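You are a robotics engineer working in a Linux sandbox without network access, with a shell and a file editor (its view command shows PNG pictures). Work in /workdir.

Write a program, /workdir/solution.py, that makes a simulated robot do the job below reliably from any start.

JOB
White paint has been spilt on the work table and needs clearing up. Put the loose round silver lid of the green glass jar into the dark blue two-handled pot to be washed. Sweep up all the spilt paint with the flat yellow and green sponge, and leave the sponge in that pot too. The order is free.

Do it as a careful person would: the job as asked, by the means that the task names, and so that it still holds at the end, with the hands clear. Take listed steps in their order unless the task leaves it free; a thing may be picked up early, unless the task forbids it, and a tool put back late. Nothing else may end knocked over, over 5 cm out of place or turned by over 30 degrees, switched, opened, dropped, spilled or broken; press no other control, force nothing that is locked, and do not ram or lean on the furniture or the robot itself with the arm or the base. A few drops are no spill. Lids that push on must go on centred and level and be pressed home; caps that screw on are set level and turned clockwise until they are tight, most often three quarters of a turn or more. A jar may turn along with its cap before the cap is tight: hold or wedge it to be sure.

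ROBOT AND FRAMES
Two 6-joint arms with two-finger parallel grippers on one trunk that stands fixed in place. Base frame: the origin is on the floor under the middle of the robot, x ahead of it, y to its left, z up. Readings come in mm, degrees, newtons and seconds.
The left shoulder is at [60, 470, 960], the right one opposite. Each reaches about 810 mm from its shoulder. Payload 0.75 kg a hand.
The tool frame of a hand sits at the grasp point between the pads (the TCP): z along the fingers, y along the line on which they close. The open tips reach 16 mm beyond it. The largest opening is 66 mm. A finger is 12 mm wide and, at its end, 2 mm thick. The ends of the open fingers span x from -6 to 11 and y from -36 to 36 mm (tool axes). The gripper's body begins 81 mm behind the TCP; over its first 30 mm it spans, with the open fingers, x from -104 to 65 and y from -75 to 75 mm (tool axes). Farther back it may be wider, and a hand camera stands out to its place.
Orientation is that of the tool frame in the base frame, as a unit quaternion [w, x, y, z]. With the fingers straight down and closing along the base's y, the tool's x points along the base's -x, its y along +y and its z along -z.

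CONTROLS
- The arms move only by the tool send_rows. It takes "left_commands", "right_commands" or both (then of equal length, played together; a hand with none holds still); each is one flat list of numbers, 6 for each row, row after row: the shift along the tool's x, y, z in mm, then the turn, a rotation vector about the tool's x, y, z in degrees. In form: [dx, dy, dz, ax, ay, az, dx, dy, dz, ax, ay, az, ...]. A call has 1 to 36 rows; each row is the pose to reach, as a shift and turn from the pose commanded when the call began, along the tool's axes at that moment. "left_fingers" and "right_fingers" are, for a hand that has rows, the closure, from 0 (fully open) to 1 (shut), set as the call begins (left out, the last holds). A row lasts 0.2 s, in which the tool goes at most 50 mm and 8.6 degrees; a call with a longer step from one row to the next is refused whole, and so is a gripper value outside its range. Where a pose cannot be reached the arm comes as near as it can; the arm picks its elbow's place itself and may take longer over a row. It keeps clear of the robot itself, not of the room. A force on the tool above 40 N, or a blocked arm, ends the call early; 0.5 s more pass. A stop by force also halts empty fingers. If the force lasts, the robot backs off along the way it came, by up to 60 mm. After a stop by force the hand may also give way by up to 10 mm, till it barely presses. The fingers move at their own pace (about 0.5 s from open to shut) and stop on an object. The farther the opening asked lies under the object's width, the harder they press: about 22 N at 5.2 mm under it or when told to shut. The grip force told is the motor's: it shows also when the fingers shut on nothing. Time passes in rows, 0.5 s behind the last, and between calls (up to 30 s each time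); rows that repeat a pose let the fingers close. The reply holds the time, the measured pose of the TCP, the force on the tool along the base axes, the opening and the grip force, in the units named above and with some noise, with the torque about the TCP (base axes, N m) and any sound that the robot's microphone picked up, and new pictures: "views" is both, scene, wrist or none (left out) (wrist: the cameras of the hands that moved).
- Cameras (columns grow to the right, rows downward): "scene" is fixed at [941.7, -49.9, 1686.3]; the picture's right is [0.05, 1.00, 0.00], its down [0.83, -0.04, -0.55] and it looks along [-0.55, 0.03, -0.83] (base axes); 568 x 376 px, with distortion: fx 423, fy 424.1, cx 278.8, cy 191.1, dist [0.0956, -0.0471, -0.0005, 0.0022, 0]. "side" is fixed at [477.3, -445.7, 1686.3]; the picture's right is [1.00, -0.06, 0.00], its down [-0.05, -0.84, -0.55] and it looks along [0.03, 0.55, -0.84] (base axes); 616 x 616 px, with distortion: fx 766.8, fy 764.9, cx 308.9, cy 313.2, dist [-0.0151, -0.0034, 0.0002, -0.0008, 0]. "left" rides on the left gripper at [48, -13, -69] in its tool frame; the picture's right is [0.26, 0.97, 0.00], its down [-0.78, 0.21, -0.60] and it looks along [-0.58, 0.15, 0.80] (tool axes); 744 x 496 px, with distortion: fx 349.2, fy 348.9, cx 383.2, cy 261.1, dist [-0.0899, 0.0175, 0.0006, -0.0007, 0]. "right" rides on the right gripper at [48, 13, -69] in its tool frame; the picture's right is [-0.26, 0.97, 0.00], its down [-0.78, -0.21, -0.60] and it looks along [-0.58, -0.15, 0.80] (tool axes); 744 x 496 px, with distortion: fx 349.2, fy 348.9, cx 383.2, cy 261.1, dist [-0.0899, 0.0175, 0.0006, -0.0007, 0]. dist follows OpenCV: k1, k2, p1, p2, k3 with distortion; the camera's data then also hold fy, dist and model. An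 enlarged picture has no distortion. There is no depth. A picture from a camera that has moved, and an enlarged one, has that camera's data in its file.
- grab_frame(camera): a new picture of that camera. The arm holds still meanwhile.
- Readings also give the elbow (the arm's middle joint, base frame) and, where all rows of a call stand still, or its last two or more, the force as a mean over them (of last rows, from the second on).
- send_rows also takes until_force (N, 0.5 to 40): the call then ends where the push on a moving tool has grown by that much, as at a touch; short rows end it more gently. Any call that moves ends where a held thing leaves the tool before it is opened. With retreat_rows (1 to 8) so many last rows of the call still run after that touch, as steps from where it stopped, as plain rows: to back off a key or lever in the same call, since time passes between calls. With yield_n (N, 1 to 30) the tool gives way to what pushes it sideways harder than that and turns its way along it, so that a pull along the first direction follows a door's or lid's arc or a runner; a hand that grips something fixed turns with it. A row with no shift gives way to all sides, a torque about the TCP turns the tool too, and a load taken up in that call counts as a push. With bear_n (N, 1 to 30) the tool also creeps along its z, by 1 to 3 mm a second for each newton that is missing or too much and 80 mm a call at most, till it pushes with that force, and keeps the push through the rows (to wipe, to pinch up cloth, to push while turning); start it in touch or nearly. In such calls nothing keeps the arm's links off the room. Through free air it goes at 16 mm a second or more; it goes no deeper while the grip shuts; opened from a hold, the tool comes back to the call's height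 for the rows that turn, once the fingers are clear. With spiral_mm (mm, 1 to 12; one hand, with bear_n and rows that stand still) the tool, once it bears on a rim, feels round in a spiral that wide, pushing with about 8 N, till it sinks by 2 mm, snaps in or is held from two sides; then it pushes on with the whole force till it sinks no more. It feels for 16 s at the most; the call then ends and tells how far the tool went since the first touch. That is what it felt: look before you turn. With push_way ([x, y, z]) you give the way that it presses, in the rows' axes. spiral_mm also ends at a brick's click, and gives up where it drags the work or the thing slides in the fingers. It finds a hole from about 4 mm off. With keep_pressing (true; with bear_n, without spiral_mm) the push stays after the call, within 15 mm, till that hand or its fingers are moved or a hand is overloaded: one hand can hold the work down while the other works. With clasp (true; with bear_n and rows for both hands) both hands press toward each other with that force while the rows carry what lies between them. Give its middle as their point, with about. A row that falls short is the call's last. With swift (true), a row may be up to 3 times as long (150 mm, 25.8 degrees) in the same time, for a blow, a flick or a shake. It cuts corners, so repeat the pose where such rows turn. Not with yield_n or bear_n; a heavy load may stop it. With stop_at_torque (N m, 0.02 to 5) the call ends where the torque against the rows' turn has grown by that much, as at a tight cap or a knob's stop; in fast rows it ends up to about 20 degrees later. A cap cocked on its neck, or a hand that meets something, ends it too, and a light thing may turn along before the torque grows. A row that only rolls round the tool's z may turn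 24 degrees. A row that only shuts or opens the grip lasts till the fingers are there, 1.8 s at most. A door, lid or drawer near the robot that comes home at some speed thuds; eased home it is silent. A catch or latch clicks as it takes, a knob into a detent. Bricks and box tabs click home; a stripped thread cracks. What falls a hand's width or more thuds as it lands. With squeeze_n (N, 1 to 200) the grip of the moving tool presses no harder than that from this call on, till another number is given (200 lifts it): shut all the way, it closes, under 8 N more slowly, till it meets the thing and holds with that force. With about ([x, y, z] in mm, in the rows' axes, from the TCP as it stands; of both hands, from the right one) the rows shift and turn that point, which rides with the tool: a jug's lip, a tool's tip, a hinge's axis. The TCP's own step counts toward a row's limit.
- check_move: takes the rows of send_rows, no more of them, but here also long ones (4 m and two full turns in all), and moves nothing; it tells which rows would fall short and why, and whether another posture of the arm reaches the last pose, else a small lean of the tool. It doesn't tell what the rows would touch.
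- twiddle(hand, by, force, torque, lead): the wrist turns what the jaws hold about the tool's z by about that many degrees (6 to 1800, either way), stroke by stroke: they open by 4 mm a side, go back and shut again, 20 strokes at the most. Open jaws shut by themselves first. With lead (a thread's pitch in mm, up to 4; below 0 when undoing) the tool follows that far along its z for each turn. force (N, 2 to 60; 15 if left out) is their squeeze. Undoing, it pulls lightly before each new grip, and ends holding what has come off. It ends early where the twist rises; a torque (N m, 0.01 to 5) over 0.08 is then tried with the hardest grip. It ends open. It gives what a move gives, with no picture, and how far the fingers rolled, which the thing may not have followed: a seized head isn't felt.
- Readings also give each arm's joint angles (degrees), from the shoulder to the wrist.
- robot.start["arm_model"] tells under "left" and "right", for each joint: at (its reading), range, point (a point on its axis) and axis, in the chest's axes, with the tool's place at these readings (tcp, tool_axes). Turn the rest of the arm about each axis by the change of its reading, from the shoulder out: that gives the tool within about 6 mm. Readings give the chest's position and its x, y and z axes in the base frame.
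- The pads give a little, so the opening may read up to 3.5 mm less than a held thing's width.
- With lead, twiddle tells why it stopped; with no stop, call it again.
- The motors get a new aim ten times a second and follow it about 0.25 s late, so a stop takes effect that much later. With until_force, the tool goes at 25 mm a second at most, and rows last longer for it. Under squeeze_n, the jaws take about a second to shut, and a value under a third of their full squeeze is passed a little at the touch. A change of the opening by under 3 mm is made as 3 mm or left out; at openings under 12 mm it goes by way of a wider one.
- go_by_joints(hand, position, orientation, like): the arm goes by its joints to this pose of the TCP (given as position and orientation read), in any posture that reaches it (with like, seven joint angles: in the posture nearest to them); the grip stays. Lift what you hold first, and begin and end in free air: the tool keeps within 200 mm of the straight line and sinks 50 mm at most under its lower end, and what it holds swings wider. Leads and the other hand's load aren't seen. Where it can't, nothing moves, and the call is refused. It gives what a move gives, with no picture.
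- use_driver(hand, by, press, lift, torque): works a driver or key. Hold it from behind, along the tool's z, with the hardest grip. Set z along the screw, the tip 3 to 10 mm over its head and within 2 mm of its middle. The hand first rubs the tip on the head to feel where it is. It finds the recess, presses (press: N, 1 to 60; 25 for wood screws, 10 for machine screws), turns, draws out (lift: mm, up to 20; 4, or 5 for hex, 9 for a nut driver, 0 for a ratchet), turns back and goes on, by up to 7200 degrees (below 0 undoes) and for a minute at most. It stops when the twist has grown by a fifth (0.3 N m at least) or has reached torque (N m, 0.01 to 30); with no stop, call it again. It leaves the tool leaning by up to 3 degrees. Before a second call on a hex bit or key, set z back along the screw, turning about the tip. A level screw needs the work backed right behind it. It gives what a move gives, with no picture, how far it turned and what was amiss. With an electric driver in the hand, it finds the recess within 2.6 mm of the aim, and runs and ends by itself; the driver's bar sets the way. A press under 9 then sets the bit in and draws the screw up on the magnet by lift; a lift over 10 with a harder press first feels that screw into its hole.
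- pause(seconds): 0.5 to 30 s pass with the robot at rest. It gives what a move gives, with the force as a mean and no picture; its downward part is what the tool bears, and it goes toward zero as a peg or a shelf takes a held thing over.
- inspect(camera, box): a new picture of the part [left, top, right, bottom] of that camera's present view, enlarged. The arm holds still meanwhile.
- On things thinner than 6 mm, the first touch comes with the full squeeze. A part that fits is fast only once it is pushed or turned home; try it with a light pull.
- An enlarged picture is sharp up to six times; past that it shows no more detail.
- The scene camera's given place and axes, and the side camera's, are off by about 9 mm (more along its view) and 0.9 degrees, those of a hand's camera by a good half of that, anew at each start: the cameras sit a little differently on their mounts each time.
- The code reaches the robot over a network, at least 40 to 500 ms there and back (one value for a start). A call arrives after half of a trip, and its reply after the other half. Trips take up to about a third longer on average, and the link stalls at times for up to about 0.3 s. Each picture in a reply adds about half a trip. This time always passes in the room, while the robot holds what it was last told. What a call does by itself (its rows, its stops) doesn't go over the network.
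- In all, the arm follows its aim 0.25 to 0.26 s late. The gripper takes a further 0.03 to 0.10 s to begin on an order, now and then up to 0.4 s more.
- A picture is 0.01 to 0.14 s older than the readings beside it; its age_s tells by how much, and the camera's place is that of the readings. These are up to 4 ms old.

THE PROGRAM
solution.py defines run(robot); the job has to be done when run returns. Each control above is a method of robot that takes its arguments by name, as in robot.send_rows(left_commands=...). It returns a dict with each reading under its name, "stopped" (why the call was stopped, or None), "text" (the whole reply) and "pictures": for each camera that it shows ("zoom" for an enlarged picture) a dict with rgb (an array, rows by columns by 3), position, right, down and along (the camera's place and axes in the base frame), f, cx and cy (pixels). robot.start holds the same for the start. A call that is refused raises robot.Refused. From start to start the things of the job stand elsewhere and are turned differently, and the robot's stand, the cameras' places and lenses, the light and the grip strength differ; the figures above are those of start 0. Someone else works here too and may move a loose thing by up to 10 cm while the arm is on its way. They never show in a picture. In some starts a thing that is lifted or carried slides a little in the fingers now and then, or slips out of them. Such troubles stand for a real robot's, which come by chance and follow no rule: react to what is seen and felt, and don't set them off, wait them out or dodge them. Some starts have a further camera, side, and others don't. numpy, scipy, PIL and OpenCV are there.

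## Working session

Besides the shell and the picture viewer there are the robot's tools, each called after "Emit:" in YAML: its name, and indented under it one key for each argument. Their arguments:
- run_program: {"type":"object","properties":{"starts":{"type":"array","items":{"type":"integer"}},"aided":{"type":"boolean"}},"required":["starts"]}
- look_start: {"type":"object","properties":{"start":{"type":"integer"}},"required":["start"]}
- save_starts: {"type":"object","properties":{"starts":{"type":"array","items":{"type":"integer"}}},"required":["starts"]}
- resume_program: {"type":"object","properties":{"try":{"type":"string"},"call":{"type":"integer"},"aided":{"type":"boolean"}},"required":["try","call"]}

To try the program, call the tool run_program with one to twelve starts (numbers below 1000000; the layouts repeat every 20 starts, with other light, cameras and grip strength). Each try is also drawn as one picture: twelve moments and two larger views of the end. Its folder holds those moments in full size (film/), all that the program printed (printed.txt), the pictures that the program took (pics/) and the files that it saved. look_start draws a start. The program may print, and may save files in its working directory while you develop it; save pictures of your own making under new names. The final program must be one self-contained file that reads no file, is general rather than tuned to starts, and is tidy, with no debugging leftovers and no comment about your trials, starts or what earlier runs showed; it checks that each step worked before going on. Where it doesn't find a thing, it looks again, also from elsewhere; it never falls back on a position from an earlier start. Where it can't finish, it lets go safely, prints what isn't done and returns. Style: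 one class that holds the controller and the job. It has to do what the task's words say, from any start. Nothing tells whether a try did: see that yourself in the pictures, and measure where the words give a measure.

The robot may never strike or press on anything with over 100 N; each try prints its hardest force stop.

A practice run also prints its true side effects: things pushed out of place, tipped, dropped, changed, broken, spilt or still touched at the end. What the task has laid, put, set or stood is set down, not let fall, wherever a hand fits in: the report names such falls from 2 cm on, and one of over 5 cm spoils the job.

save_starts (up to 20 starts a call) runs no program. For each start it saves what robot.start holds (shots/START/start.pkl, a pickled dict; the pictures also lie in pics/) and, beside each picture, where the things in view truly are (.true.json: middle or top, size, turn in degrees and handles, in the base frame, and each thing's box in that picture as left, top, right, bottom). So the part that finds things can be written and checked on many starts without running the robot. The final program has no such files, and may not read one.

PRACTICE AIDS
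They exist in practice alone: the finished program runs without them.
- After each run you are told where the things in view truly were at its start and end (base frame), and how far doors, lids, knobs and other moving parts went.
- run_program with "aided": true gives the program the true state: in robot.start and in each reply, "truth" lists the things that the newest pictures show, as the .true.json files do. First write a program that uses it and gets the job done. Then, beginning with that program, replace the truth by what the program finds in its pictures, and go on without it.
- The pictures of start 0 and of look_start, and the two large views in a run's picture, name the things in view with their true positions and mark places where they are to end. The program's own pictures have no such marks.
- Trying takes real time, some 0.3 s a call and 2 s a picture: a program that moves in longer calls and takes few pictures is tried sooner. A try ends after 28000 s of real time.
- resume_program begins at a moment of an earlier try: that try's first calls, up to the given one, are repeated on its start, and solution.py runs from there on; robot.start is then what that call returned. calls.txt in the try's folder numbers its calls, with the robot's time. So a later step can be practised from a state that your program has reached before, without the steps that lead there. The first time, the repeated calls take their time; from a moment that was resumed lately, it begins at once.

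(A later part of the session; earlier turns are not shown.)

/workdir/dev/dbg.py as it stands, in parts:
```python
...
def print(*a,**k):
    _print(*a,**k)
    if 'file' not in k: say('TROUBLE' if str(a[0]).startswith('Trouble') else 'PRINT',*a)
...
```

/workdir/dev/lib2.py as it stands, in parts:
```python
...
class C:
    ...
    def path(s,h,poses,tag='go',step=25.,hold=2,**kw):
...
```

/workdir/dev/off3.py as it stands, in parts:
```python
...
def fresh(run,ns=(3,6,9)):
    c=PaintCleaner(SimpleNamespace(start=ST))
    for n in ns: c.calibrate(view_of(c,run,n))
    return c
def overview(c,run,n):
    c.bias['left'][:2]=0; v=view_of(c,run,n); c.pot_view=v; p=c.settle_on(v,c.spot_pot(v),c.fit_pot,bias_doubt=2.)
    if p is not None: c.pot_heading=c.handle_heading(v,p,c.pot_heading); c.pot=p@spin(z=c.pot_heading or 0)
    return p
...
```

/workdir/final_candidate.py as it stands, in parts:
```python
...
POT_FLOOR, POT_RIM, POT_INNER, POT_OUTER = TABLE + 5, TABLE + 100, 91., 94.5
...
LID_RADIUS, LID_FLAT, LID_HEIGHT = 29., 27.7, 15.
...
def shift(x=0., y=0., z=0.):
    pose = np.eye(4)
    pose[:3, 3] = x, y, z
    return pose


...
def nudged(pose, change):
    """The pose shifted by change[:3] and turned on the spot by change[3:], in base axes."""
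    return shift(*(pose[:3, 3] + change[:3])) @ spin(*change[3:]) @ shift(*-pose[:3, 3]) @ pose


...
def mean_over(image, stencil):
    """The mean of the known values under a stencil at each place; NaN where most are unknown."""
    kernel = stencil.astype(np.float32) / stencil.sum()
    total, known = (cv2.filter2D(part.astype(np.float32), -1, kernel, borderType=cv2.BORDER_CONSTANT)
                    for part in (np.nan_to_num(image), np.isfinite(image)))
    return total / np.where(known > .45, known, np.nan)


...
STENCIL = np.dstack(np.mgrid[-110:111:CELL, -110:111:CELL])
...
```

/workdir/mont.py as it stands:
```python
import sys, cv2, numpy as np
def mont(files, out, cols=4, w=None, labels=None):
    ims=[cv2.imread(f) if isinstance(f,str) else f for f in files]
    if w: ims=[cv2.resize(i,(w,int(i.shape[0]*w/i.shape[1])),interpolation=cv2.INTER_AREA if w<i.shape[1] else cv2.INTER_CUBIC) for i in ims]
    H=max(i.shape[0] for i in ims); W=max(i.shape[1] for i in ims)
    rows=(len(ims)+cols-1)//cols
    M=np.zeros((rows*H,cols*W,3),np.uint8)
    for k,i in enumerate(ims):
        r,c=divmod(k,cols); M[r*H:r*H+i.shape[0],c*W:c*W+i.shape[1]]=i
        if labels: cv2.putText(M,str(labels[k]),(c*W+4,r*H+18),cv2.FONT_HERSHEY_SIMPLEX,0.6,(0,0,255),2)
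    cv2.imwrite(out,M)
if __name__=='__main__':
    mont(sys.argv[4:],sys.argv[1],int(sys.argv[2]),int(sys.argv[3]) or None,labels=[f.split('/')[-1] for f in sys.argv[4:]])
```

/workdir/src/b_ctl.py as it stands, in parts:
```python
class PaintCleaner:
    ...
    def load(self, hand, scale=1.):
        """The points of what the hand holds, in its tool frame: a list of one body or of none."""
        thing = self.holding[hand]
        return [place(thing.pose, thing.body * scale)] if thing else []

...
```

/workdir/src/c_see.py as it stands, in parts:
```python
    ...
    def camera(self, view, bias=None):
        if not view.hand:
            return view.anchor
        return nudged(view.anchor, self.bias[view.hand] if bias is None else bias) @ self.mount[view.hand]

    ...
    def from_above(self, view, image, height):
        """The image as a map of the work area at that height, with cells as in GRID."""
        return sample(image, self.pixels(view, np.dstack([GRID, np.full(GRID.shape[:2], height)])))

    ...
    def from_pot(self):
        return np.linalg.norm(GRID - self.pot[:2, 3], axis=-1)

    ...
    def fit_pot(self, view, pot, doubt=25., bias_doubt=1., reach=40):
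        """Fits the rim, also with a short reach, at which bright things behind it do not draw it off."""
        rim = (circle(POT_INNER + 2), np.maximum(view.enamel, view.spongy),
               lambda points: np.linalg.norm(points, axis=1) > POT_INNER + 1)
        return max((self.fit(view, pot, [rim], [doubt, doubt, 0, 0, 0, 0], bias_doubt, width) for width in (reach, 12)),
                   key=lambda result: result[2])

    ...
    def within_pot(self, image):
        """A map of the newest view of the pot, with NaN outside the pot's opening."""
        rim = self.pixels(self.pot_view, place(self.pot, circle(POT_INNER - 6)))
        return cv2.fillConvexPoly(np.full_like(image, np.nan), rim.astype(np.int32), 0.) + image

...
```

View /workdir/view/a.png

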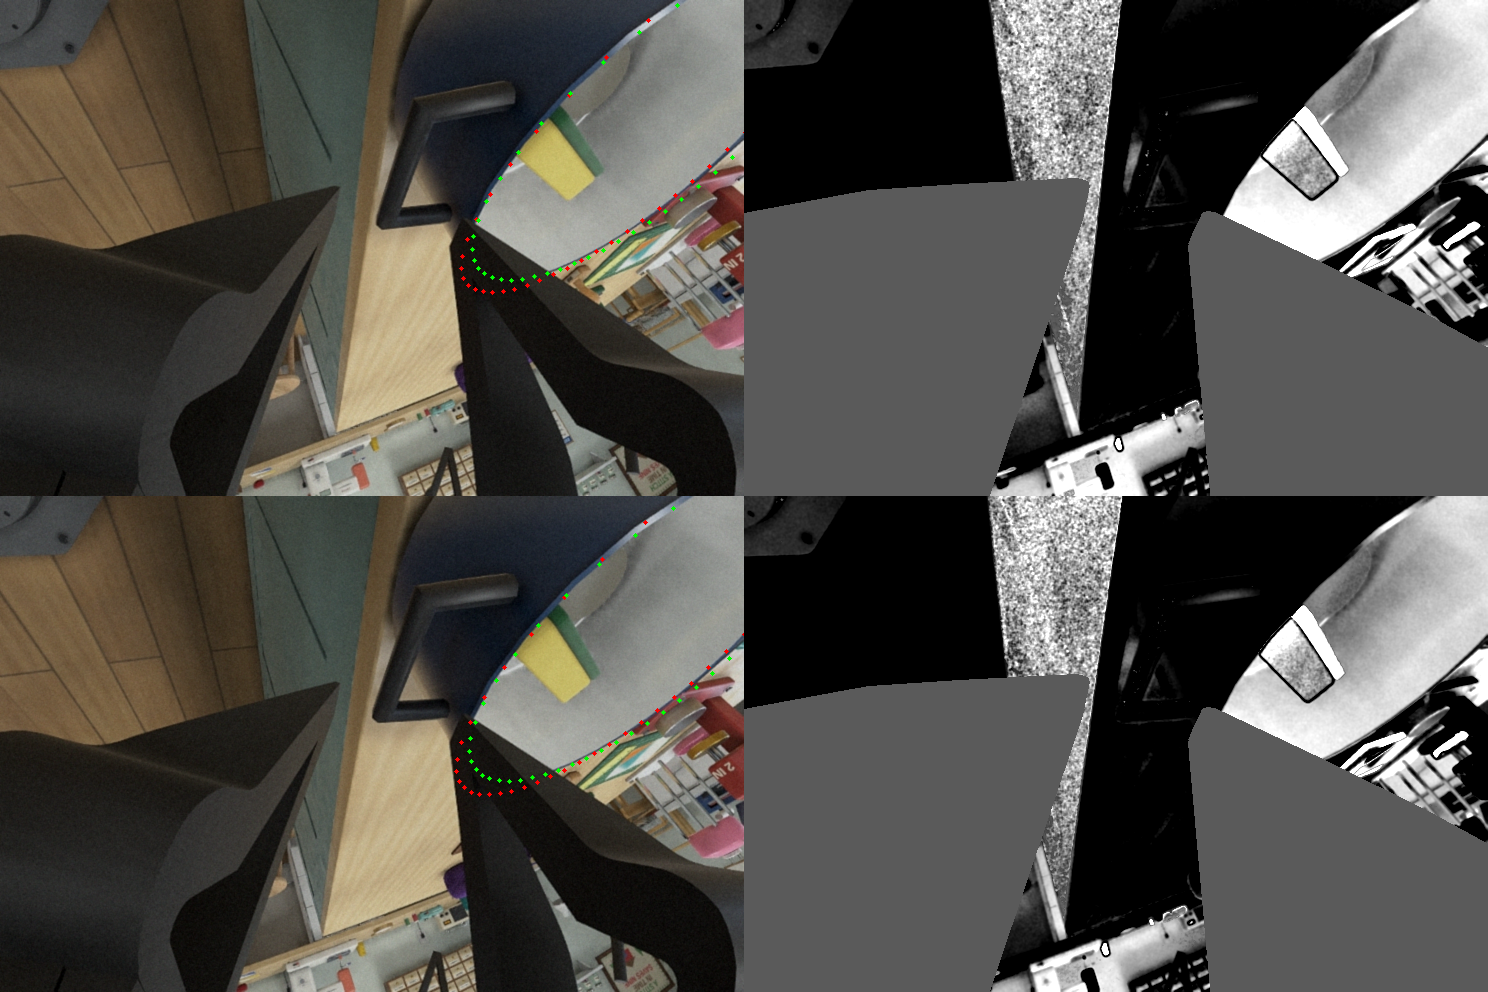

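```bash
cd /workdir && cat > dev/t_c2.py <<'E'
# collects the close checks of the pot
from dev.off2 import *
import re
E=[]
for r in sorted(glob.glob('/workdir/runs/0[23][0-9]_*')):
    run=r.split('/')[-1]
    if int(run[:3])<26: continue
    try: L=load(run)
    except Exception: continue
    txt=open(r+'/dbg.txt').read().split('\n')
    for n,e in enumerate(L):
        h=e['hand']
        if not h or e['pot'] is None or 'dist' not in e['pic']: continue
        w=e['reading'][h+'_grip_width']; hold=e['holding'][h]
        if not ((28<w<40 and not hold) or (h=='left' and hold)): continue
        ks=[k for k,l in enumerate(txt) if 'fit v%02d '%n in l]
        if not ks or ' 960. ' not in txt[ks[0]][:60]: continue
        bad='TROUBLE' in txt[ks[-1]+1]
        nxt=next((x['pot'] for x in L[n+2:n+3]),None)
        moved=bad and nxt is not None and np.linalg.norm(nxt[:2,3]-e['pot'][:2,3])
        e=dict(e,tag='%s#%d'%(run,n),kind='handle' if not hold else 'release',bad=bad,moved=float(moved)); e['reading']={k:v for k,v in e['reading'].items() if k!='text'}
        E.append(e)
for k,e in enumerate(pickle.load(open('dev/conf_573041.pkl','rb'))[:2]): E.append(dict(e,tag='573041#%d'%k,kind='handle',bad=True,moved=0.))
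pickle.dump(E,open('/tmp/conf.pkl','wb')); print(len(E),[(e['tag'],e['kind'],round(e['moved'])) for e in E if e['bad']])
E
python3 -m dev.t_c2; nproc; cd runs/034_start219687/pics; python3 /workdir/mont.py /workdir/view/a.png 4 465 013_left.png 024_left.png 037_left.png 046_right.png 051_right.png 057_right.png 060_right.png 064_right.png 071_right.png 073_right.png 077_right.png 085_right.png
```

```text
334 [('026_start100#10', 'handle', 60), ('026_start104#4', 'handle', 30), ('030_start113#4', 'handle', 75), ('030_start117#4', 'handle', 66), ('030_start118#4', 'handle', 65), ('030_start119#4', 'handle', 74), ('031_start31901#4', 'handle', 77), ('031_start7730#4', 'handle', 0), ('031_start7730#8', 'handle', 0), ('031_start7730#12', 'handle', 0), ('032_start201#4', 'handle', 71), ('032_start687#4', 'handle', 62), ('033_start281347#4', 'handle', 69), ('033_start529014#4', 'handle', 92), ('573041#0', 'handle', 0), ('573041#1', 'handle', 0)]
2
```

View /workdir/view/a.png

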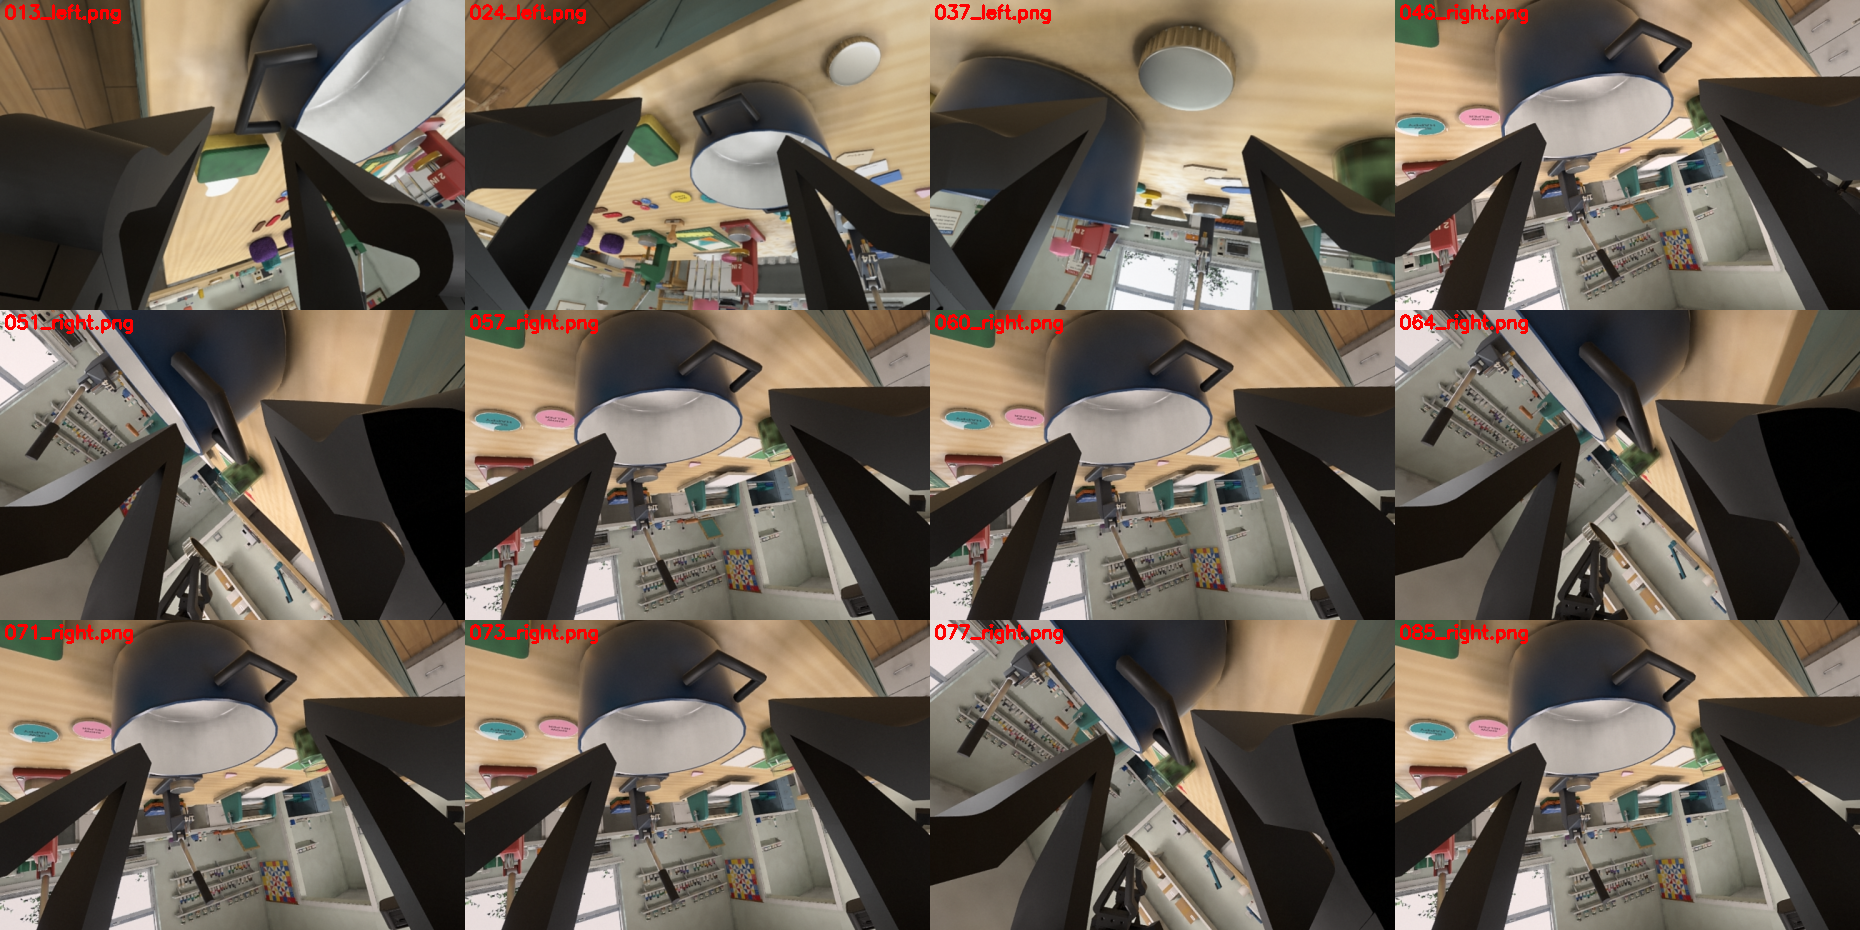

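```bash
cd /workdir && cat > dev/t_c3.py <<'E'
from dev.off2 import *
E=pickle.load(open('/tmp/conf.pkl','rb'))
V=[eval(a) for a in sys.argv[1:]]
R=[]
for e in E:
    c,v=at(e); h=e['hand']; row=[]
    for d,b in V:
        P,bi,q=c.fit_pot(v,c.pot,d,b,30)
        # how far the correction moves the fingertips relative to the pot, in tool axes
        T0=nudged(v.anchor,c.bias[h]); T1=nudged(v.anchor,bi); corr=T0[:3,:3].T@((T1[:3,3]-P[:3,3])-(T0[:3,3]-c.pot[:3,3]))
        row.append(np.r_[corr,q,bi[2],np.linalg.norm(P[:3,3]-c.pot[:3,3])])
    R.append((e['tag'],e['kind'],h,e['moved'],c.camera(v)[2,3]-POT_RIM,np.array(row)))
pickle.dump((V,R),open('/tmp/c3.pkl','wb'))
E
cat > dev/t_c4.py <<'E'
import pickle,numpy as np
np.set_printoptions(suppress=True,precision=2,linewidth=200)
V,R=pickle.load(open('/tmp/c3.pkl','rb'))
for kind in ('handle','release'):
  for lo,hi in ((0,60),(60,80),(80,100),(100,300)):
    S=[r for r in R if r[1]==kind and r[3]<15 and lo<=r[4]<hi]
    if not S: continue
    A=np.array([r[5] for r in S]); print(kind,lo,hi,len(S),sum(r[2]=='right' for r in S))
    for k,v in enumerate(V): print('   ',v,'mean',A[:,k,:3].mean(0).round(1),'sd',A[:,k,:3].std(0).round(1),'max',abs(A[:,k,:3]).max(0).round(1),'q min/5%/50%',np.percentile(A[:,k,3],[0,5,50]),'|bz|max %.1f'%abs(A[:,k,4]).max())
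for r in R:
    if r[3]>=15 or '573041#' in r[0]: print(r[0],round(r[3]),round(r[4]),'q',r[5][:,3],'bz',r[5][:,4].round(),'d',r[5][:,5].round())
E
time python3 -m dev.t_c3 "(6,.5)" "(3,.25)" "(1.5,.12)" "(1,.06)"; python3 dev/t_c4.py
```

```text
handle 0 60 16 16
    (6, 0.5) mean [-4.3  2.4  0. ] sd [1.9 1.3 2.3] max [6.7 4.5 4.9] q min/5%/50% [0.89 0.89 0.97] |bz|max 3.8
    (3, 0.25) mean [-4.1  2.5 -0.3] sd [2.  1.1 1.9] max [6.8 4.3 4. ] q min/5%/50% [0.87 0.89 0.97] |bz|max 3.6
    (1.5, 0.12) mean [-4.1  2.5 -0.3] sd [2.1 1.2 2.3] max [7.5 4.4 5.9] q min/5%/50% [0.87 0.89 0.97] |bz|max 3.7
    (1, 0.06) mean [-3.9  2.7 -1. ] sd [1.9 1.3 2. ] max [7.1 5.5 5.5] q min/5%/50% [0.88 0.89 0.97] |bz|max 3.5
handle 60 80 35 0
    (6, 0.5) mean [0.3 1.1 1.8] sd [2.9 2.3 6. ] max [12.2  8.1 22.5] q min/5%/50% [0.81 0.83 0.91] |bz|max 17.4
    (3, 0.25) mean [0.4 0.9 1.4] sd [2.7 2.4 5.4] max [11.8  7.5 23.1] q min/5%/50% [0.81 0.82 0.89] |bz|max 17.3
    (1.5, 0.12) mean [0.5 0.5 0. ] sd [2.7 2.  1.5] max [11.   4.9  6.5] q min/5%/50% [0.77 0.8  0.89] |bz|max 7.5
    (1, 0.06) mean [0.4 0.5 0.1] sd [2.5 2.2 1.3] max [9.7 5.7 4.8] q min/5%/50% [0.62 0.77 0.89] |bz|max 7.6
handle 80 100 118 0
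    (6, 0.5) mean [ 0.5 -0.7 -0.6] sd [2.3 2.  2.1] max [6.6 5.4 6.7] q min/5%/50% [0.83 0.85 0.97] |bz|max 7.0
    (3, 0.25) mean [ 0.4 -0.7 -0.6] sd [2.2 2.1 1.7] max [6.4 5.6 7.8] q min/5%/50% [0.77 0.84 0.96] |bz|max 6.3
    (1.5, 0.12) mean [ 0.4 -0.5 -0.4] sd [2.1 2.2 1.1] max [6.3 5.6 6.8] q min/5%/50% [0.75 0.81 0.96] |bz|max 7.2
    (1, 0.06) mean [ 0.3 -0.4 -0.1] sd [2.1 2.2 0.9] max [6.4 5.6 3.9] q min/5%/50% [0.67 0.79 0.94] |bz|max 7.2
handle 100 300 26 0
    (6, 0.5) mean [ 0.6 -1.5 -0.4] sd [1.4 1.5 0.5] max [4.1 4.4 1.8] q min/5%/50% [0.8  0.85 1.  ] |bz|max 2.7
    (3, 0.25) mean [ 0.6 -1.5 -0.3] sd [1.4 1.5 0.3] max [4.2 4.4 1. ] q min/5%/50% [0.79 0.85 1.  ] |bz|max 3.4
    (1.5, 0.12) mean [ 0.6 -1.3 -0.3] sd [1.4 1.5 0.3] max [4.2 4.4 0.8] q min/5%/50% [0.71 0.85 0.99] |bz|max 3.6
    (1, 0.06) mean [ 0.5 -1.1 -0.2] sd [1.3 1.4 0.3] max [3.7 3.9 0.7] q min/5%/50% [0.74 0.83 0.97] |bz|max 3.6
release 100 300 128 0
    (6, 0.5) mean [ 0.3  1.8 -0.3] sd [2.5 4.8 1.9] max [ 8.2 12.8  6. ] q min/5%/50% [0.74 0.8  0.9 ] |bz|max 5.1
    (3, 0.25) mean [ 0.9  1.1 -0.6] sd [2.4 4.8 1.8] max [ 8.8 12.7  6.1] q min/5%/50% [0.73 0.77 0.89] |bz|max 4.8
    (1.5, 0.12) mean [ 1.6  0.3 -1. ] sd [2.4 5.3 1.8] max [ 9.1 15.2  6. ] q min/5%/50% [0.72 0.77 0.86] |bz|max 6.6
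    (1, 0.06) mean [ 1.7  0.1 -1. ] sd [2.2 5.6 1.7] max [ 9.2 15.3  6. ] q min/5%/50% [0.72 0.76 0.86] |bz|max 6.6
026_start100#10 60 43 q [0.54 0.53 0.55 0.53] bz [-2. -2. -2.  2.] d [ 4.  4. 19.  8.]
026_start104#4 30 90 q [0.25 0.25 0.22 0.22] bz [-6. -6. -6. -6.] d [3. 1. 1. 1.]
030_start113#4 75 87 q [0.88 0.27 0.23 0.08] bz [-5. -5. -5. -5.] d [77. 64. 59. 11.]
030_start117#4 66 84 q [0.93 0.89 0.08 0.09] bz [-3. -3. -3. -3.] d [67. 67.  5. 18.]
030_start118#4 65 82 q [0.31 0.15 0.28 0.25] bz [-6. -5. -5. -5.] d [23.  2. 12. 12.]
030_start119#4 74 91 q [0.35 0.52 0.13 0.15] bz [-6. -6. -6. -6.] d [ 6. 44.  8.  9.]
031_start31901#4 77 92 q [0.5  1.   0.37 0.41] bz [-4. -5. -5. -5.] d [79. 73. 44. 45.]
032_start201#4 71 85 q [0.88 0.88 0.3  0.06] bz [-4. -4. -4. -4.] d [70. 70. 59.  0.]
032_start687#4 62 68 q [0.38 0.41 0.36 0.39] bz [-13. -11.  -5.  -5.] d [28. 25. 26. 22.]
033_start281347#4 69 81 q [0.56 0.52 0.56 0.55] bz [ -5. -24.  -4.  -4.] d [ 7. 27.  6.  6.]
033_start529014#4 92 84 q [0.36 0.4  0.44 0.44] bz [-4. -4. -4. -4.] d [48. 48. 48. 48.]
036_start573041#4 0 81 q [0.98 0.98 1.   1.  ] bz [-3. -5. -5. -5.] d [2. 4. 4. 4.]
036_start573041#9 0 106 q [0.88 0.88 0.85 0.85] bz [-3. -3. -3. -3.] d [3. 3. 3. 3.]
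036_start573041#14 0 96 q [0.9  0.9  0.92 0.92] bz [-0. -0. -0. -0.] d [1. 1. 1. 1.]
036_start573041#29 0 116 q [0.91 0.89 0.83 0.83] bz [-2. -2. -3. -3.] d [6. 6. 6. 6.]
036_start573041#31 0 87 q [0.96 0.84 0.86 0.86] bz [-5. -1. -1. -1.] d [3. 3. 2. 2.]
573041#0 0 75 q [0.92 0.92 0.77 0.71] bz [-16. -17.  -0.  -0.] d [16. 17.  5.  4.]
573041#1 0 75 q [0.92 0.92 0.82 0.82] bz [-17. -16.  -1.  -1.] d [17. 15.  2.  2.]
real	3m21.858s
user	3m21.107s
sys	0m0.599s
```

```bash
cd /workdir && ls runs/034_start128506/pics/*.png | xargs -n1 basename | head -26| tr '\n' ' '; echo; cat > dev/t_c5.py <<'E'
from dev.off3 import *
import os
for run,first in (('034_start219687',(4,6,9)),('034_start128506',None),('034_start573041',None)):
    ns=sorted(int(os.path.basename(f)[:3]) for f in glob.glob('runs/%s/pics/*_left.png'%run))[1:]
    c=fresh(run,ns[:3]); print(run)
    for n in ns[:16]:
        b=c.bias['left'].copy(); p=overview(c,run,n); cam=c.camera(c.pot_view)[:3,3]
        print('  ',n,cam.round(),None if p is None else (p[:2,3].round(),c.pot_heading))
E
python3 -m dev.t_c5; grep -n -B12 -A22 TROUBLE runs/036_start664182/dbg.txt | cut -c1-150
```

```text
000_left.png 000_right.png 000_scene.png 000_side.png 001_scene.png 004_left.png 007_left.png 009_left.png 014_left.png 022_left.png 024_left.png 027_left.png 030_left.png 032_left.png 035_left.png 038_left.png 059_left.png 062_left.png 064_left.png 068_left.png 079_left.png 081_left.png 084_left.png 086_left.png 092_left.png 102_left.png 
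034_start219687
   4 [ 471.  165. 1101.] (array([681.,  69.]), 0)
   6 [ 499.  302. 1126.] None
   9 [ 517.  267. 1057.] None
   13 [ 491.  135. 1045.] (array([682.,  66.]), 0)
   24 [ 407.  152. 1130.] (array([658.,  86.]), -2)
   27 [ 419.  196. 1165.] (array([656.,  87.]), 0)
   29 [ 492.  305. 1117.] None
   32 [ 509.  270. 1055.] (array([650.,  88.]), 0)
   35 [488. 259. 955.] (array([719., 223.]), 0)
   37 [483. 252. 950.] None
   103 [ 501.  166. 1085.] (array([763.,  59.]), 0)
   112 [ 425.  174. 1126.] (array([619., 111.]), -2)
   148 [ 429.   18. 1033.] None
   151 [ 434.  177. 1131.] (array([619., 111.]), -4)
   162 [ 410.   37. 1086.] (array([618., 106.]), -4)
   165 [ 435.  179. 1130.] (array([619., 111.]), -4)
034_start128506
   4 [ 453.  151. 1100.] (array([656.,  77.]), 2)
   7 [ 501.  304. 1124.] (array([673.,  72.]), 4)
   9 [ 511.  273. 1052.] (array([657.,  79.]), 4)
   14 [ 467.  118. 1046.] (array([680., 121.]), 4)
   22 [ 455.  157. 1118.] (array([682., 122.]), 0)
   24 [ 442.  218. 1174.] (array([686., 127.]), 0)
   27 [ 501.  302. 1123.] (array([690., 125.]), 0)
   30 [ 513.  273. 1059.] (array([693., 120.]), 0)
   32 [ 491.  303. 1128.] (array([691., 124.]), 0)
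   35 [ 507.  265. 1057.] (array([693., 121.]), 0)
   38 [496. 261. 962.] None
   59 [ 479.  193. 1112.] (array([685., 121.]), 0)
   62 [ 499.  301. 1126.] (array([691., 124.]), 0)
   64 [ 525.  297. 1061.] (array([690., 121.]), 0)
   68 [ 516.  177. 1050.] (array([685., 120.]), 0)
   79 [ 415.  175. 1133.] (array([595., 111.]), 2)
034_start573041
   3 [ 453.  146. 1102.] (array([653.,  72.]), 0)
   6 [ 491.  306. 1122.] None
   9 [ 514.  272. 1054.] None
   13 [ 479.  140. 1048.] None
   22 [ 447.  153. 1103.] (array([735., 114.]), 4)
   24 [ 471.  216. 1152.] (array([738., 115.]), -2)
   27 [ 490.  306. 1122.] (array([740., 116.]), -2)
   30 [ 509.  269. 1056.] None
   34 [ 541.  181. 1040.] (array([739., 110.]), -2)
   45 [ 406.  148. 1129.] (array([594.,  78.]), -2)
   48 [ 501.  302. 1113.] (array([599.,  91.]), -2)
   51 [ 510.  268. 1041.] None
   54 [486. 261. 946.] None
   61 [ 487.  133. 1062.] None
   70 [ 409.  146. 1127.] (array([594.,  78.]), -2)
   82 [ 428.  137. 1058.] None
36-      fit v09 [588.9  72.2 960.    0.    0.    4. ] d [-2.3 -3.7  0. ] bias [-2.1 -1.2  2.2] q 0.77
37-release lid [639.   79.2 882.9] 865.5786521446738 reach 572 D 661
38-   85 l to [633.  80. 909. -58.  35.  25.] e [-0.5 -4.2  1. ] 0.3 Fz -1.8 w 56.7 33.4
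39-   88 l to [632.  80. 894. -57.  34.  25.] e [ 1.2  1.  -0.3] 0.3 Fz 4.6 w 56.7 33.3
40-   90 l send 66 w 66.0 0.0
41-   94 l to [ 632.   80. 1019.  -61.   43.   30.] e [ 0.6  2.8 -7.8] 0.6 Fz -0.2 w 66.0 0.0
42-   96 l send 66 w 66.0 0.2
43-  100 l to [ 465.  114. 1074.  -42.   18.    0.] e [-0.4  0.3  4.3] 0.6 Fz -7.6 w 66.0 0.0
44-      match [590.  72.] 0 0.67
45-      fit v10 [590.   75.4 960.    0.    0.    0. ] d [-0.   3.4  0. ] bias [-2.2 -0.9  2. ] q 0.96
46-      fit v10 [590.   75.4 960.    0.    0.    0. ] d [-0.   3.4  0. ] bias [-2.2 -0.9  2. ] q 0.96
47-      match [642.  86.] 0 0.49
48:TROUBLE Trouble: the lid does not show in the pot.
49-  103 l send 66 w 66.0 0.0
50-  105 l send 66 w 66.0 0.1
51-  106 r send 66 w 66.0 0.2
52-  108 r send 66 w 66.0 0.0
53-  110 l to [ 464.  113. 1074.  -43.   18.    0.] e [-1.7 -0.2  1.9] 0.5 Fz 9.8 w 66.0 0.1
54-      match [590.  78.] 0 0.78
55-      fit v11 [591.3  75.  960.    0.    0.    0. ] d [ 1.3 -3.   0. ] bias [-2.1 -1.3  1.6] q 0.98
56-      fit v11 [591.3  75.  960.    0.    0.    0. ] d [ 1.3 -3.   0. ] bias [-2.1 -1.3  1.6] q 0.98
57-      match [644.  86.] 0 0.59
58-      match [644.  86.] 0 0.59
59-  117 r to [ 552. -243. 1061.   26.   16.    0.] e [ 1.4  0.9 -3.6] 0.7 Fz 5.8 w 66.0 0.1
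60-      match [ 616. -208.] 0 0.82
61-  121 r to [ 554. -247. 1062.   26.   16.    0.] e [0.4 0.3 2.4] 0.2 Fz -10.2 w 66.0 0.1
62-      match [ 598. -110.] 5 1.00
63-  127 r to [ 558. -158. 1006.   34.   20.    0.] e [ 0.4 -1.  -1. ] 0.3 Fz -4.9 w 66.0 0.2
64-      match [598. -98.] 5 1.00
65-      fit v14 [603.5 -83.9 876.    0.    0.    0.3] d [ 5.5 14.1  0. ] bias [-0.5  4.5 -0.3] q 0.99
66-way slide [591.3  75. ] [590. 106.]
67-  133 l send 34 w 34.1 0.0
68-  136 l to [451.  69. 997. -88.  10.  10.] e [ 1.8  0.2 -1. ] 0.2 Fz -5.3 w 34.1 0.3
69-      fit v15 [588.9  73.4 960.    0.    0.    4. ] d [-2.4 -1.6  0. ] bias [-1.9 -1.3  1.8] q 0.98
70-      fit v15 [588.9  73.5 960.    0.    0.    4. ] d [-2.5 -1.6  0. ] bias [-1.9 -1.4  1.8] q 0.95xargs: basename: terminated by signal 13
```

```bash
cd /workdir && cat dev/t_in5.py dev/t_in6.py | cut -c1-260; ls -la /tmp/pots.pkl; python3 mont.py view/a.png 2 744 runs/036_start664182/v10.jpg runs/036_start664182/v11.jpg
```

```text
# pot views (find_pot), labelled by whether the lid had been released; cached
from dev.off2 import *
import re,os
S=[]
for r in sorted(glob.glob('runs/02[236]_*')+glob.glob('runs/03[0-9]_*')):
    try: l=load(r[5:]); assert 'more' in l[0]
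    except Exception: continue
    txt=open(r+'/dbg.txt').read().split('\n'); lid=sp=False; held=False
    for i,t in enumerate(txt):
        if t.startswith('release lid'): held=True
        if t.startswith('TROUBLE'): held=False
        if held and ' l send 66' in t: lid=True
        if t.startswith('release sponge'): sp=True
        m=re.match(r'\s+fit v(\d+) \[ *([\d.]+) +([-\d.]+) +960\..*bias \[(.*)\] q ([\d.]+)',t)
        if not m or float(m[5])<.6: continue
        e=l[int(m[1])]; e['reading']={k:v for k,v in e['reading'].items() if k not in('text',)}
        kind='find' if 'match' in txt[i-1] else 'confirm'
        S.append(dict(run=r[5:],n=int(m[1]),e=e,kind=kind,lid=lid,sp=sp,pot=(float(m[2]),float(m[3])),b=np.array(m[4].split(),float)))
print(len(S),sum(s['kind']=='find' for s in S)); pickle.dump(S,open('/tmp/pots.pkl','wb'))
from dev.off2 import *
S=[s for s in pickle.load(open('/tmp/pots.pkl','rb')) if s['kind']=='find' and not s['sp']]
res=[]
for s in S:
    c,v=at(s['e']); c.pot=shift(*s['pot'],POT_RIM); c.bias[v.hand][2:5]=s['b']; c.pot_view=v; sc=[]
    o=c.best_match
    def bm(*a): r=o(*a); sc.append(r); return r
    c.best_match=bm; c.lid_in_pot(); s['score']=sc[0][2]; s['at']=sc[0][0]
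    px=c.pixels(v,place(c.pot,circle(POT_OUTER))); (a,b),(d,f)=np.clip(px.min(0),0,None).astype(int),px.max(0).astype(int)
    im=np.ascontiguousarray(s['e']['pic']['rgb'][...,::-1])
    if s['at'] is not None: cv2.polylines(im,[c.pixels(v,circle(LID_RADIUS)+np.r_[s['at'],POT_FLOOR+7]).astype(np.int32)],True,(0,0,255),1)
    s['im']=cv2.resize(im[b:f,a:d],(280,170))
for lid in (False,True):
    T=sorted([s for s in S if s['lid']==lid],key=lambda s:s['score']*(1 if lid else -1)); print(lid,len(T),' '.join('%.2f'%s['score'] for s in T[:16])); res+=T[:12]
mont([s['im'] for s in res],'/workdir/view/a.png',6,None,['%s %s %.2f'%(s['run'].replace('_start',':'),s['e']['hand'][0],s['score']) for s in res])
-rw-r--r-- 1 agent agent 984653333 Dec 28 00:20 /tmp/pots.pkl
```

View /workdir/view/a.png

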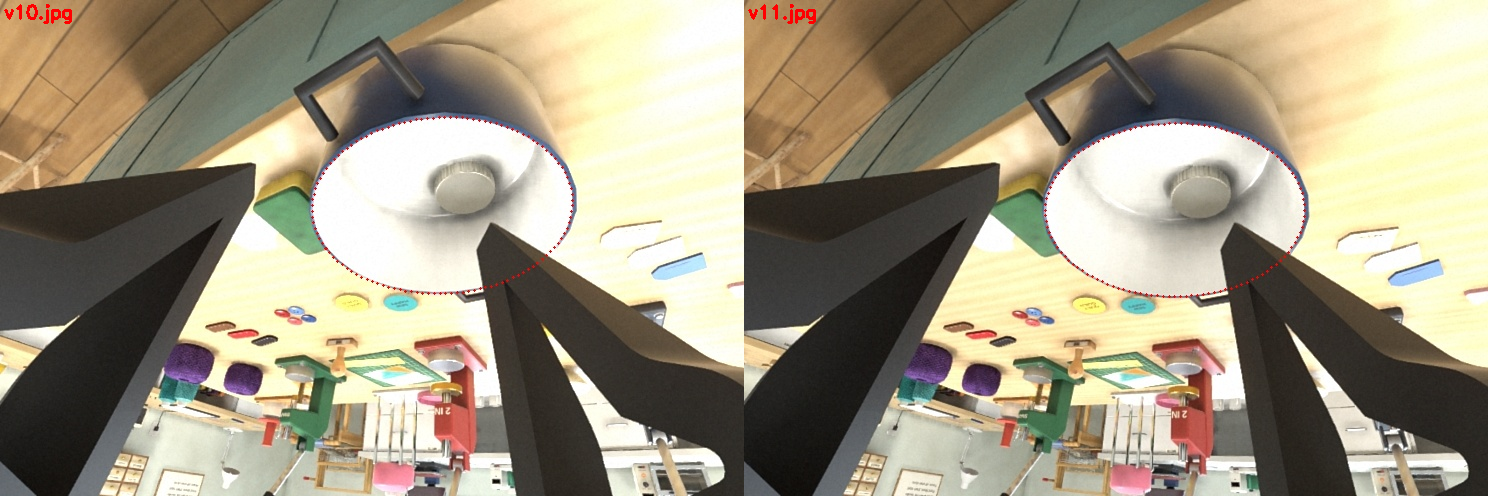

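```bash
cd /workdir && cat > dev/t_in7.py <<'E'
# caches, for each overview of the pot before the sponge is in, the maps needed for the lid check
from dev.off2 import *
import re
S=[]
for r in sorted(glob.glob('runs/02[6]_*')+glob.glob('runs/03[0-9]_*')):
    try: l=load(r[5:]); assert 'more' in l[0]
    except Exception: continue
    txt=open(r+'/dbg.txt').read().split('\n'); lid=held=False
    for i,t in enumerate(txt):
        if t.startswith('release lid'): held=True
        if t.startswith('TROUBLE'): held=False
        if held and ' l send 66' in t: lid=True
        if t.startswith('release sponge'): break
        m=re.match(r'\s+fit v(\d+) \[ *([\d.]+) +([-\d.]+) +960\..*bias \[(.*)\] q ([\d.]+)',t)
        if not m or float(m[5])<.65 or 'match' not in txt[i-1]: continue
        c,v=at(l[int(m[1])]); c.pot=shift(float(m[2]),float(m[3]),POT_RIM); c.bias[v.hand][2:5]=np.array(m[4].split(),float); c.pot_view=v
        cool=c.within_pot(v.coolness); blue=np.log(c.within_pot(v.blue)); col=np.isfinite(cool)&(v.rgb.max(2)<248)
        up=lambda im: c.from_above(v,im.astype(np.float32),POT_FLOOR+LID_HEIGHT/2)
        S.append(dict(tag='%s#%s'%(r[5:].replace('_start',':'),m[1]),hand=v.hand,lid=lid,warm=up(np.median(np.r_[cool[col],0])-cool),dark=up(np.nanmedian(blue)-blue),col=up(col),ok=c.from_pot()<POT_INNER-20))
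pickle.dump(S,open('/tmp/in7.pkl','wb')); print(len(S))
E
python3 -m dev.t_in7; cat > dev/t_in8.py <<'E'
from dev.off2 import *
S=pickle.load(open('/tmp/in7.pkl','rb'))
def score(s,f):
    i,j=np.nonzero(s['ok']); sl=np.s_[max(i.min()-30,0):i.max()+30,j.min()-30:j.max()+30]
    im=f(s['warm'][sl],s['dark'][sl],s['col'][sl]); d=np.linalg.norm(STENCIL[25:-25,25:-25],axis=-1)-LID_RADIUS-2
    return np.nanmax(np.where(s['ok'][sl],np.nan_to_num(mean_over(im,d<-4)-mean_over(im,(d>4)&(d<14))),0))
for a in sys.argv[1:]:
    f=eval('lambda w,d,c: '+a); sc=np.array([score(s,f) for s in S]); lid=np.array([s['lid'] for s in S]); left=np.array([s['hand']=='left' for s in S])
    print(a,'\n   empty',np.sort(sc[~lid])[::-1][:8].round(2).tolist(),'\n   lid  ',np.sort(sc[lid&left])[:10].round(2).tolist(),[S[k]['tag'] for k in np.argsort(sc+9*~(lid&left))[:3]])
E
python3 -m dev.t_in8 "ramp(w,.02,.08)*c" "ramp(d,.15,.35)" "np.maximum(ramp(w,.02,.08)*c,ramp(d,.15,.35))" "ramp(w*c+d/6,.03,.1)" "ramp(w*c+np.clip(d,0,.4)/10,.03,.09)"  "ramp(w*c+np.clip(d,0,.4)/10,.04,.09)" "ramp(w,.01,.06)*c" "ramp(w,.02,.06)*c"
```

```text
491
ramp(w,.02,.08)*c 
   empty [0.3199999928474426, 0.20000000298023224, 0.1599999964237213, 0.15000000596046448, 0.10999999940395355, 0.10000000149011612, 0.10000000149011612, 0.10000000149011612] 
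   lid   [0.49000000953674316, 0.5699999928474426, 0.6000000238418579, 0.6499999761581421, 0.6600000262260437, 0.6800000071525574, 0.6899999976158142, 0.699999988079071, 0.7400000095367432, 0.75] ['036:664182#10', '036:664182#16', '036:664182#11']
ramp(d,.15,.35) 
   empty [0.6800000071525574, 0.6299999952316284, 0.6299999952316284, 0.6200000047683716, 0.6200000047683716, 0.6200000047683716, 0.6200000047683716, 0.6200000047683716] 
   lid   [0.41999998688697815, 0.41999998688697815, 0.4300000071525574, 0.4399999976158142, 0.44999998807907104, 0.46000000834465027, 0.46000000834465027, 0.46000000834465027, 0.4699999988079071, 0.4699999988079071] ['031:15210#14', '031:15210#31', '031:15210#25']
np.maximum(ramp(w,.02,.08)*c,ramp(d,.15,.35)) 
   empty [0.6800000071525574, 0.6299999952316284, 0.6200000047683716, 0.6200000047683716, 0.6200000047683716, 0.6200000047683716, 0.6200000047683716, 0.6100000143051147] 
   lid   [0.46000000834465027, 0.49000000953674316, 0.49000000953674316, 0.49000000953674316, 0.49000000953674316, 0.5, 0.5, 0.5099999904632568, 0.5199999809265137, 0.5199999809265137] ['036:664182#16', '032:1173#15', '032:1173#23']
ramp(w*c+d/6,.03,.1) 
   empty [0.6200000047683716, 0.6200000047683716, 0.6100000143051147, 0.5899999737739563, 0.5899999737739563, 0.5899999737739563, 0.5799999833106995, 0.5799999833106995] 
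   lid   [0.5299999713897705, 0.5600000023841858, 0.5799999833106995, 0.5799999833106995, 0.5799999833106995, 0.5799999833106995, 0.5899999737739563, 0.5899999737739563, 0.5899999737739563, 0.5899999737739563] ['036:664182#16', '036:664182#10', '031:83509#17']
ramp(w*c+np.clip(d,0,.4)/10,.03,.09) 
   empty [0.4300000071525574, 0.41999998688697815, 0.4000000059604645, 0.4000000059604645, 0.4000000059604645, 0.38999998569488525, 0.38999998569488525, 0.38999998569488525] 
   lid   [0.7400000095367432, 0.7400000095367432, 0.75, 0.75, 0.7599999904632568, 0.7599999904632568, 0.7599999904632568, 0.7699999809265137, 0.7699999809265137, 0.7699999809265137] ['036:128506#15', '026:106#15', '032:687#21']
ramp(w*c+np.clip(d,0,.4)/10,.04,.09) 
   empty [0.4099999964237213, 0.4000000059604645, 0.3700000047683716, 0.3700000047683716, 0.3700000047683716, 0.36000001430511475, 0.36000001430511475, 0.36000001430511475] 
   lid   [0.75, 0.7799999713897705, 0.7900000214576721, 0.800000011920929, 0.800000011920929, 0.800000011920929, 0.8100000023841858, 0.8100000023841858, 0.8100000023841858, 0.8199999928474426] ['036:664182#10', '036:664182#16', '036:128506#15']
ramp(w,.01,.06)*c 
   empty [0.5, 0.4000000059604645, 0.3799999952316284, 0.27000001072883606, 0.23999999463558197, 0.23999999463558197, 0.23000000417232513, 0.23000000417232513] 
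   lid   [0.699999988079071, 0.7599999904632568, 0.7799999713897705, 0.8199999928474426, 0.8299999833106995, 0.8500000238418579, 0.8600000143051147, 0.8600000143051147, 0.8799999952316284, 0.8799999952316284] ['036:664182#10', '036:664182#16', '036:664182#11']
ramp(w,.02,.06)*c 
   empty [0.47999998927116394, 0.30000001192092896, 0.23999999463558197, 0.2199999988079071, 0.1599999964237213, 0.15000000596046448, 0.15000000596046448, 0.14000000059604645] 
   lid   [0.6299999952316284, 0.7099999785423279, 0.7400000095367432, 0.7799999713897705, 0.800000011920929, 0.8199999928474426, 0.8299999833106995, 0.8299999833106995, 0.8799999952316284, 0.9100000262260437] ['036:664182#10', '036:664182#16', '036:664182#11']
```

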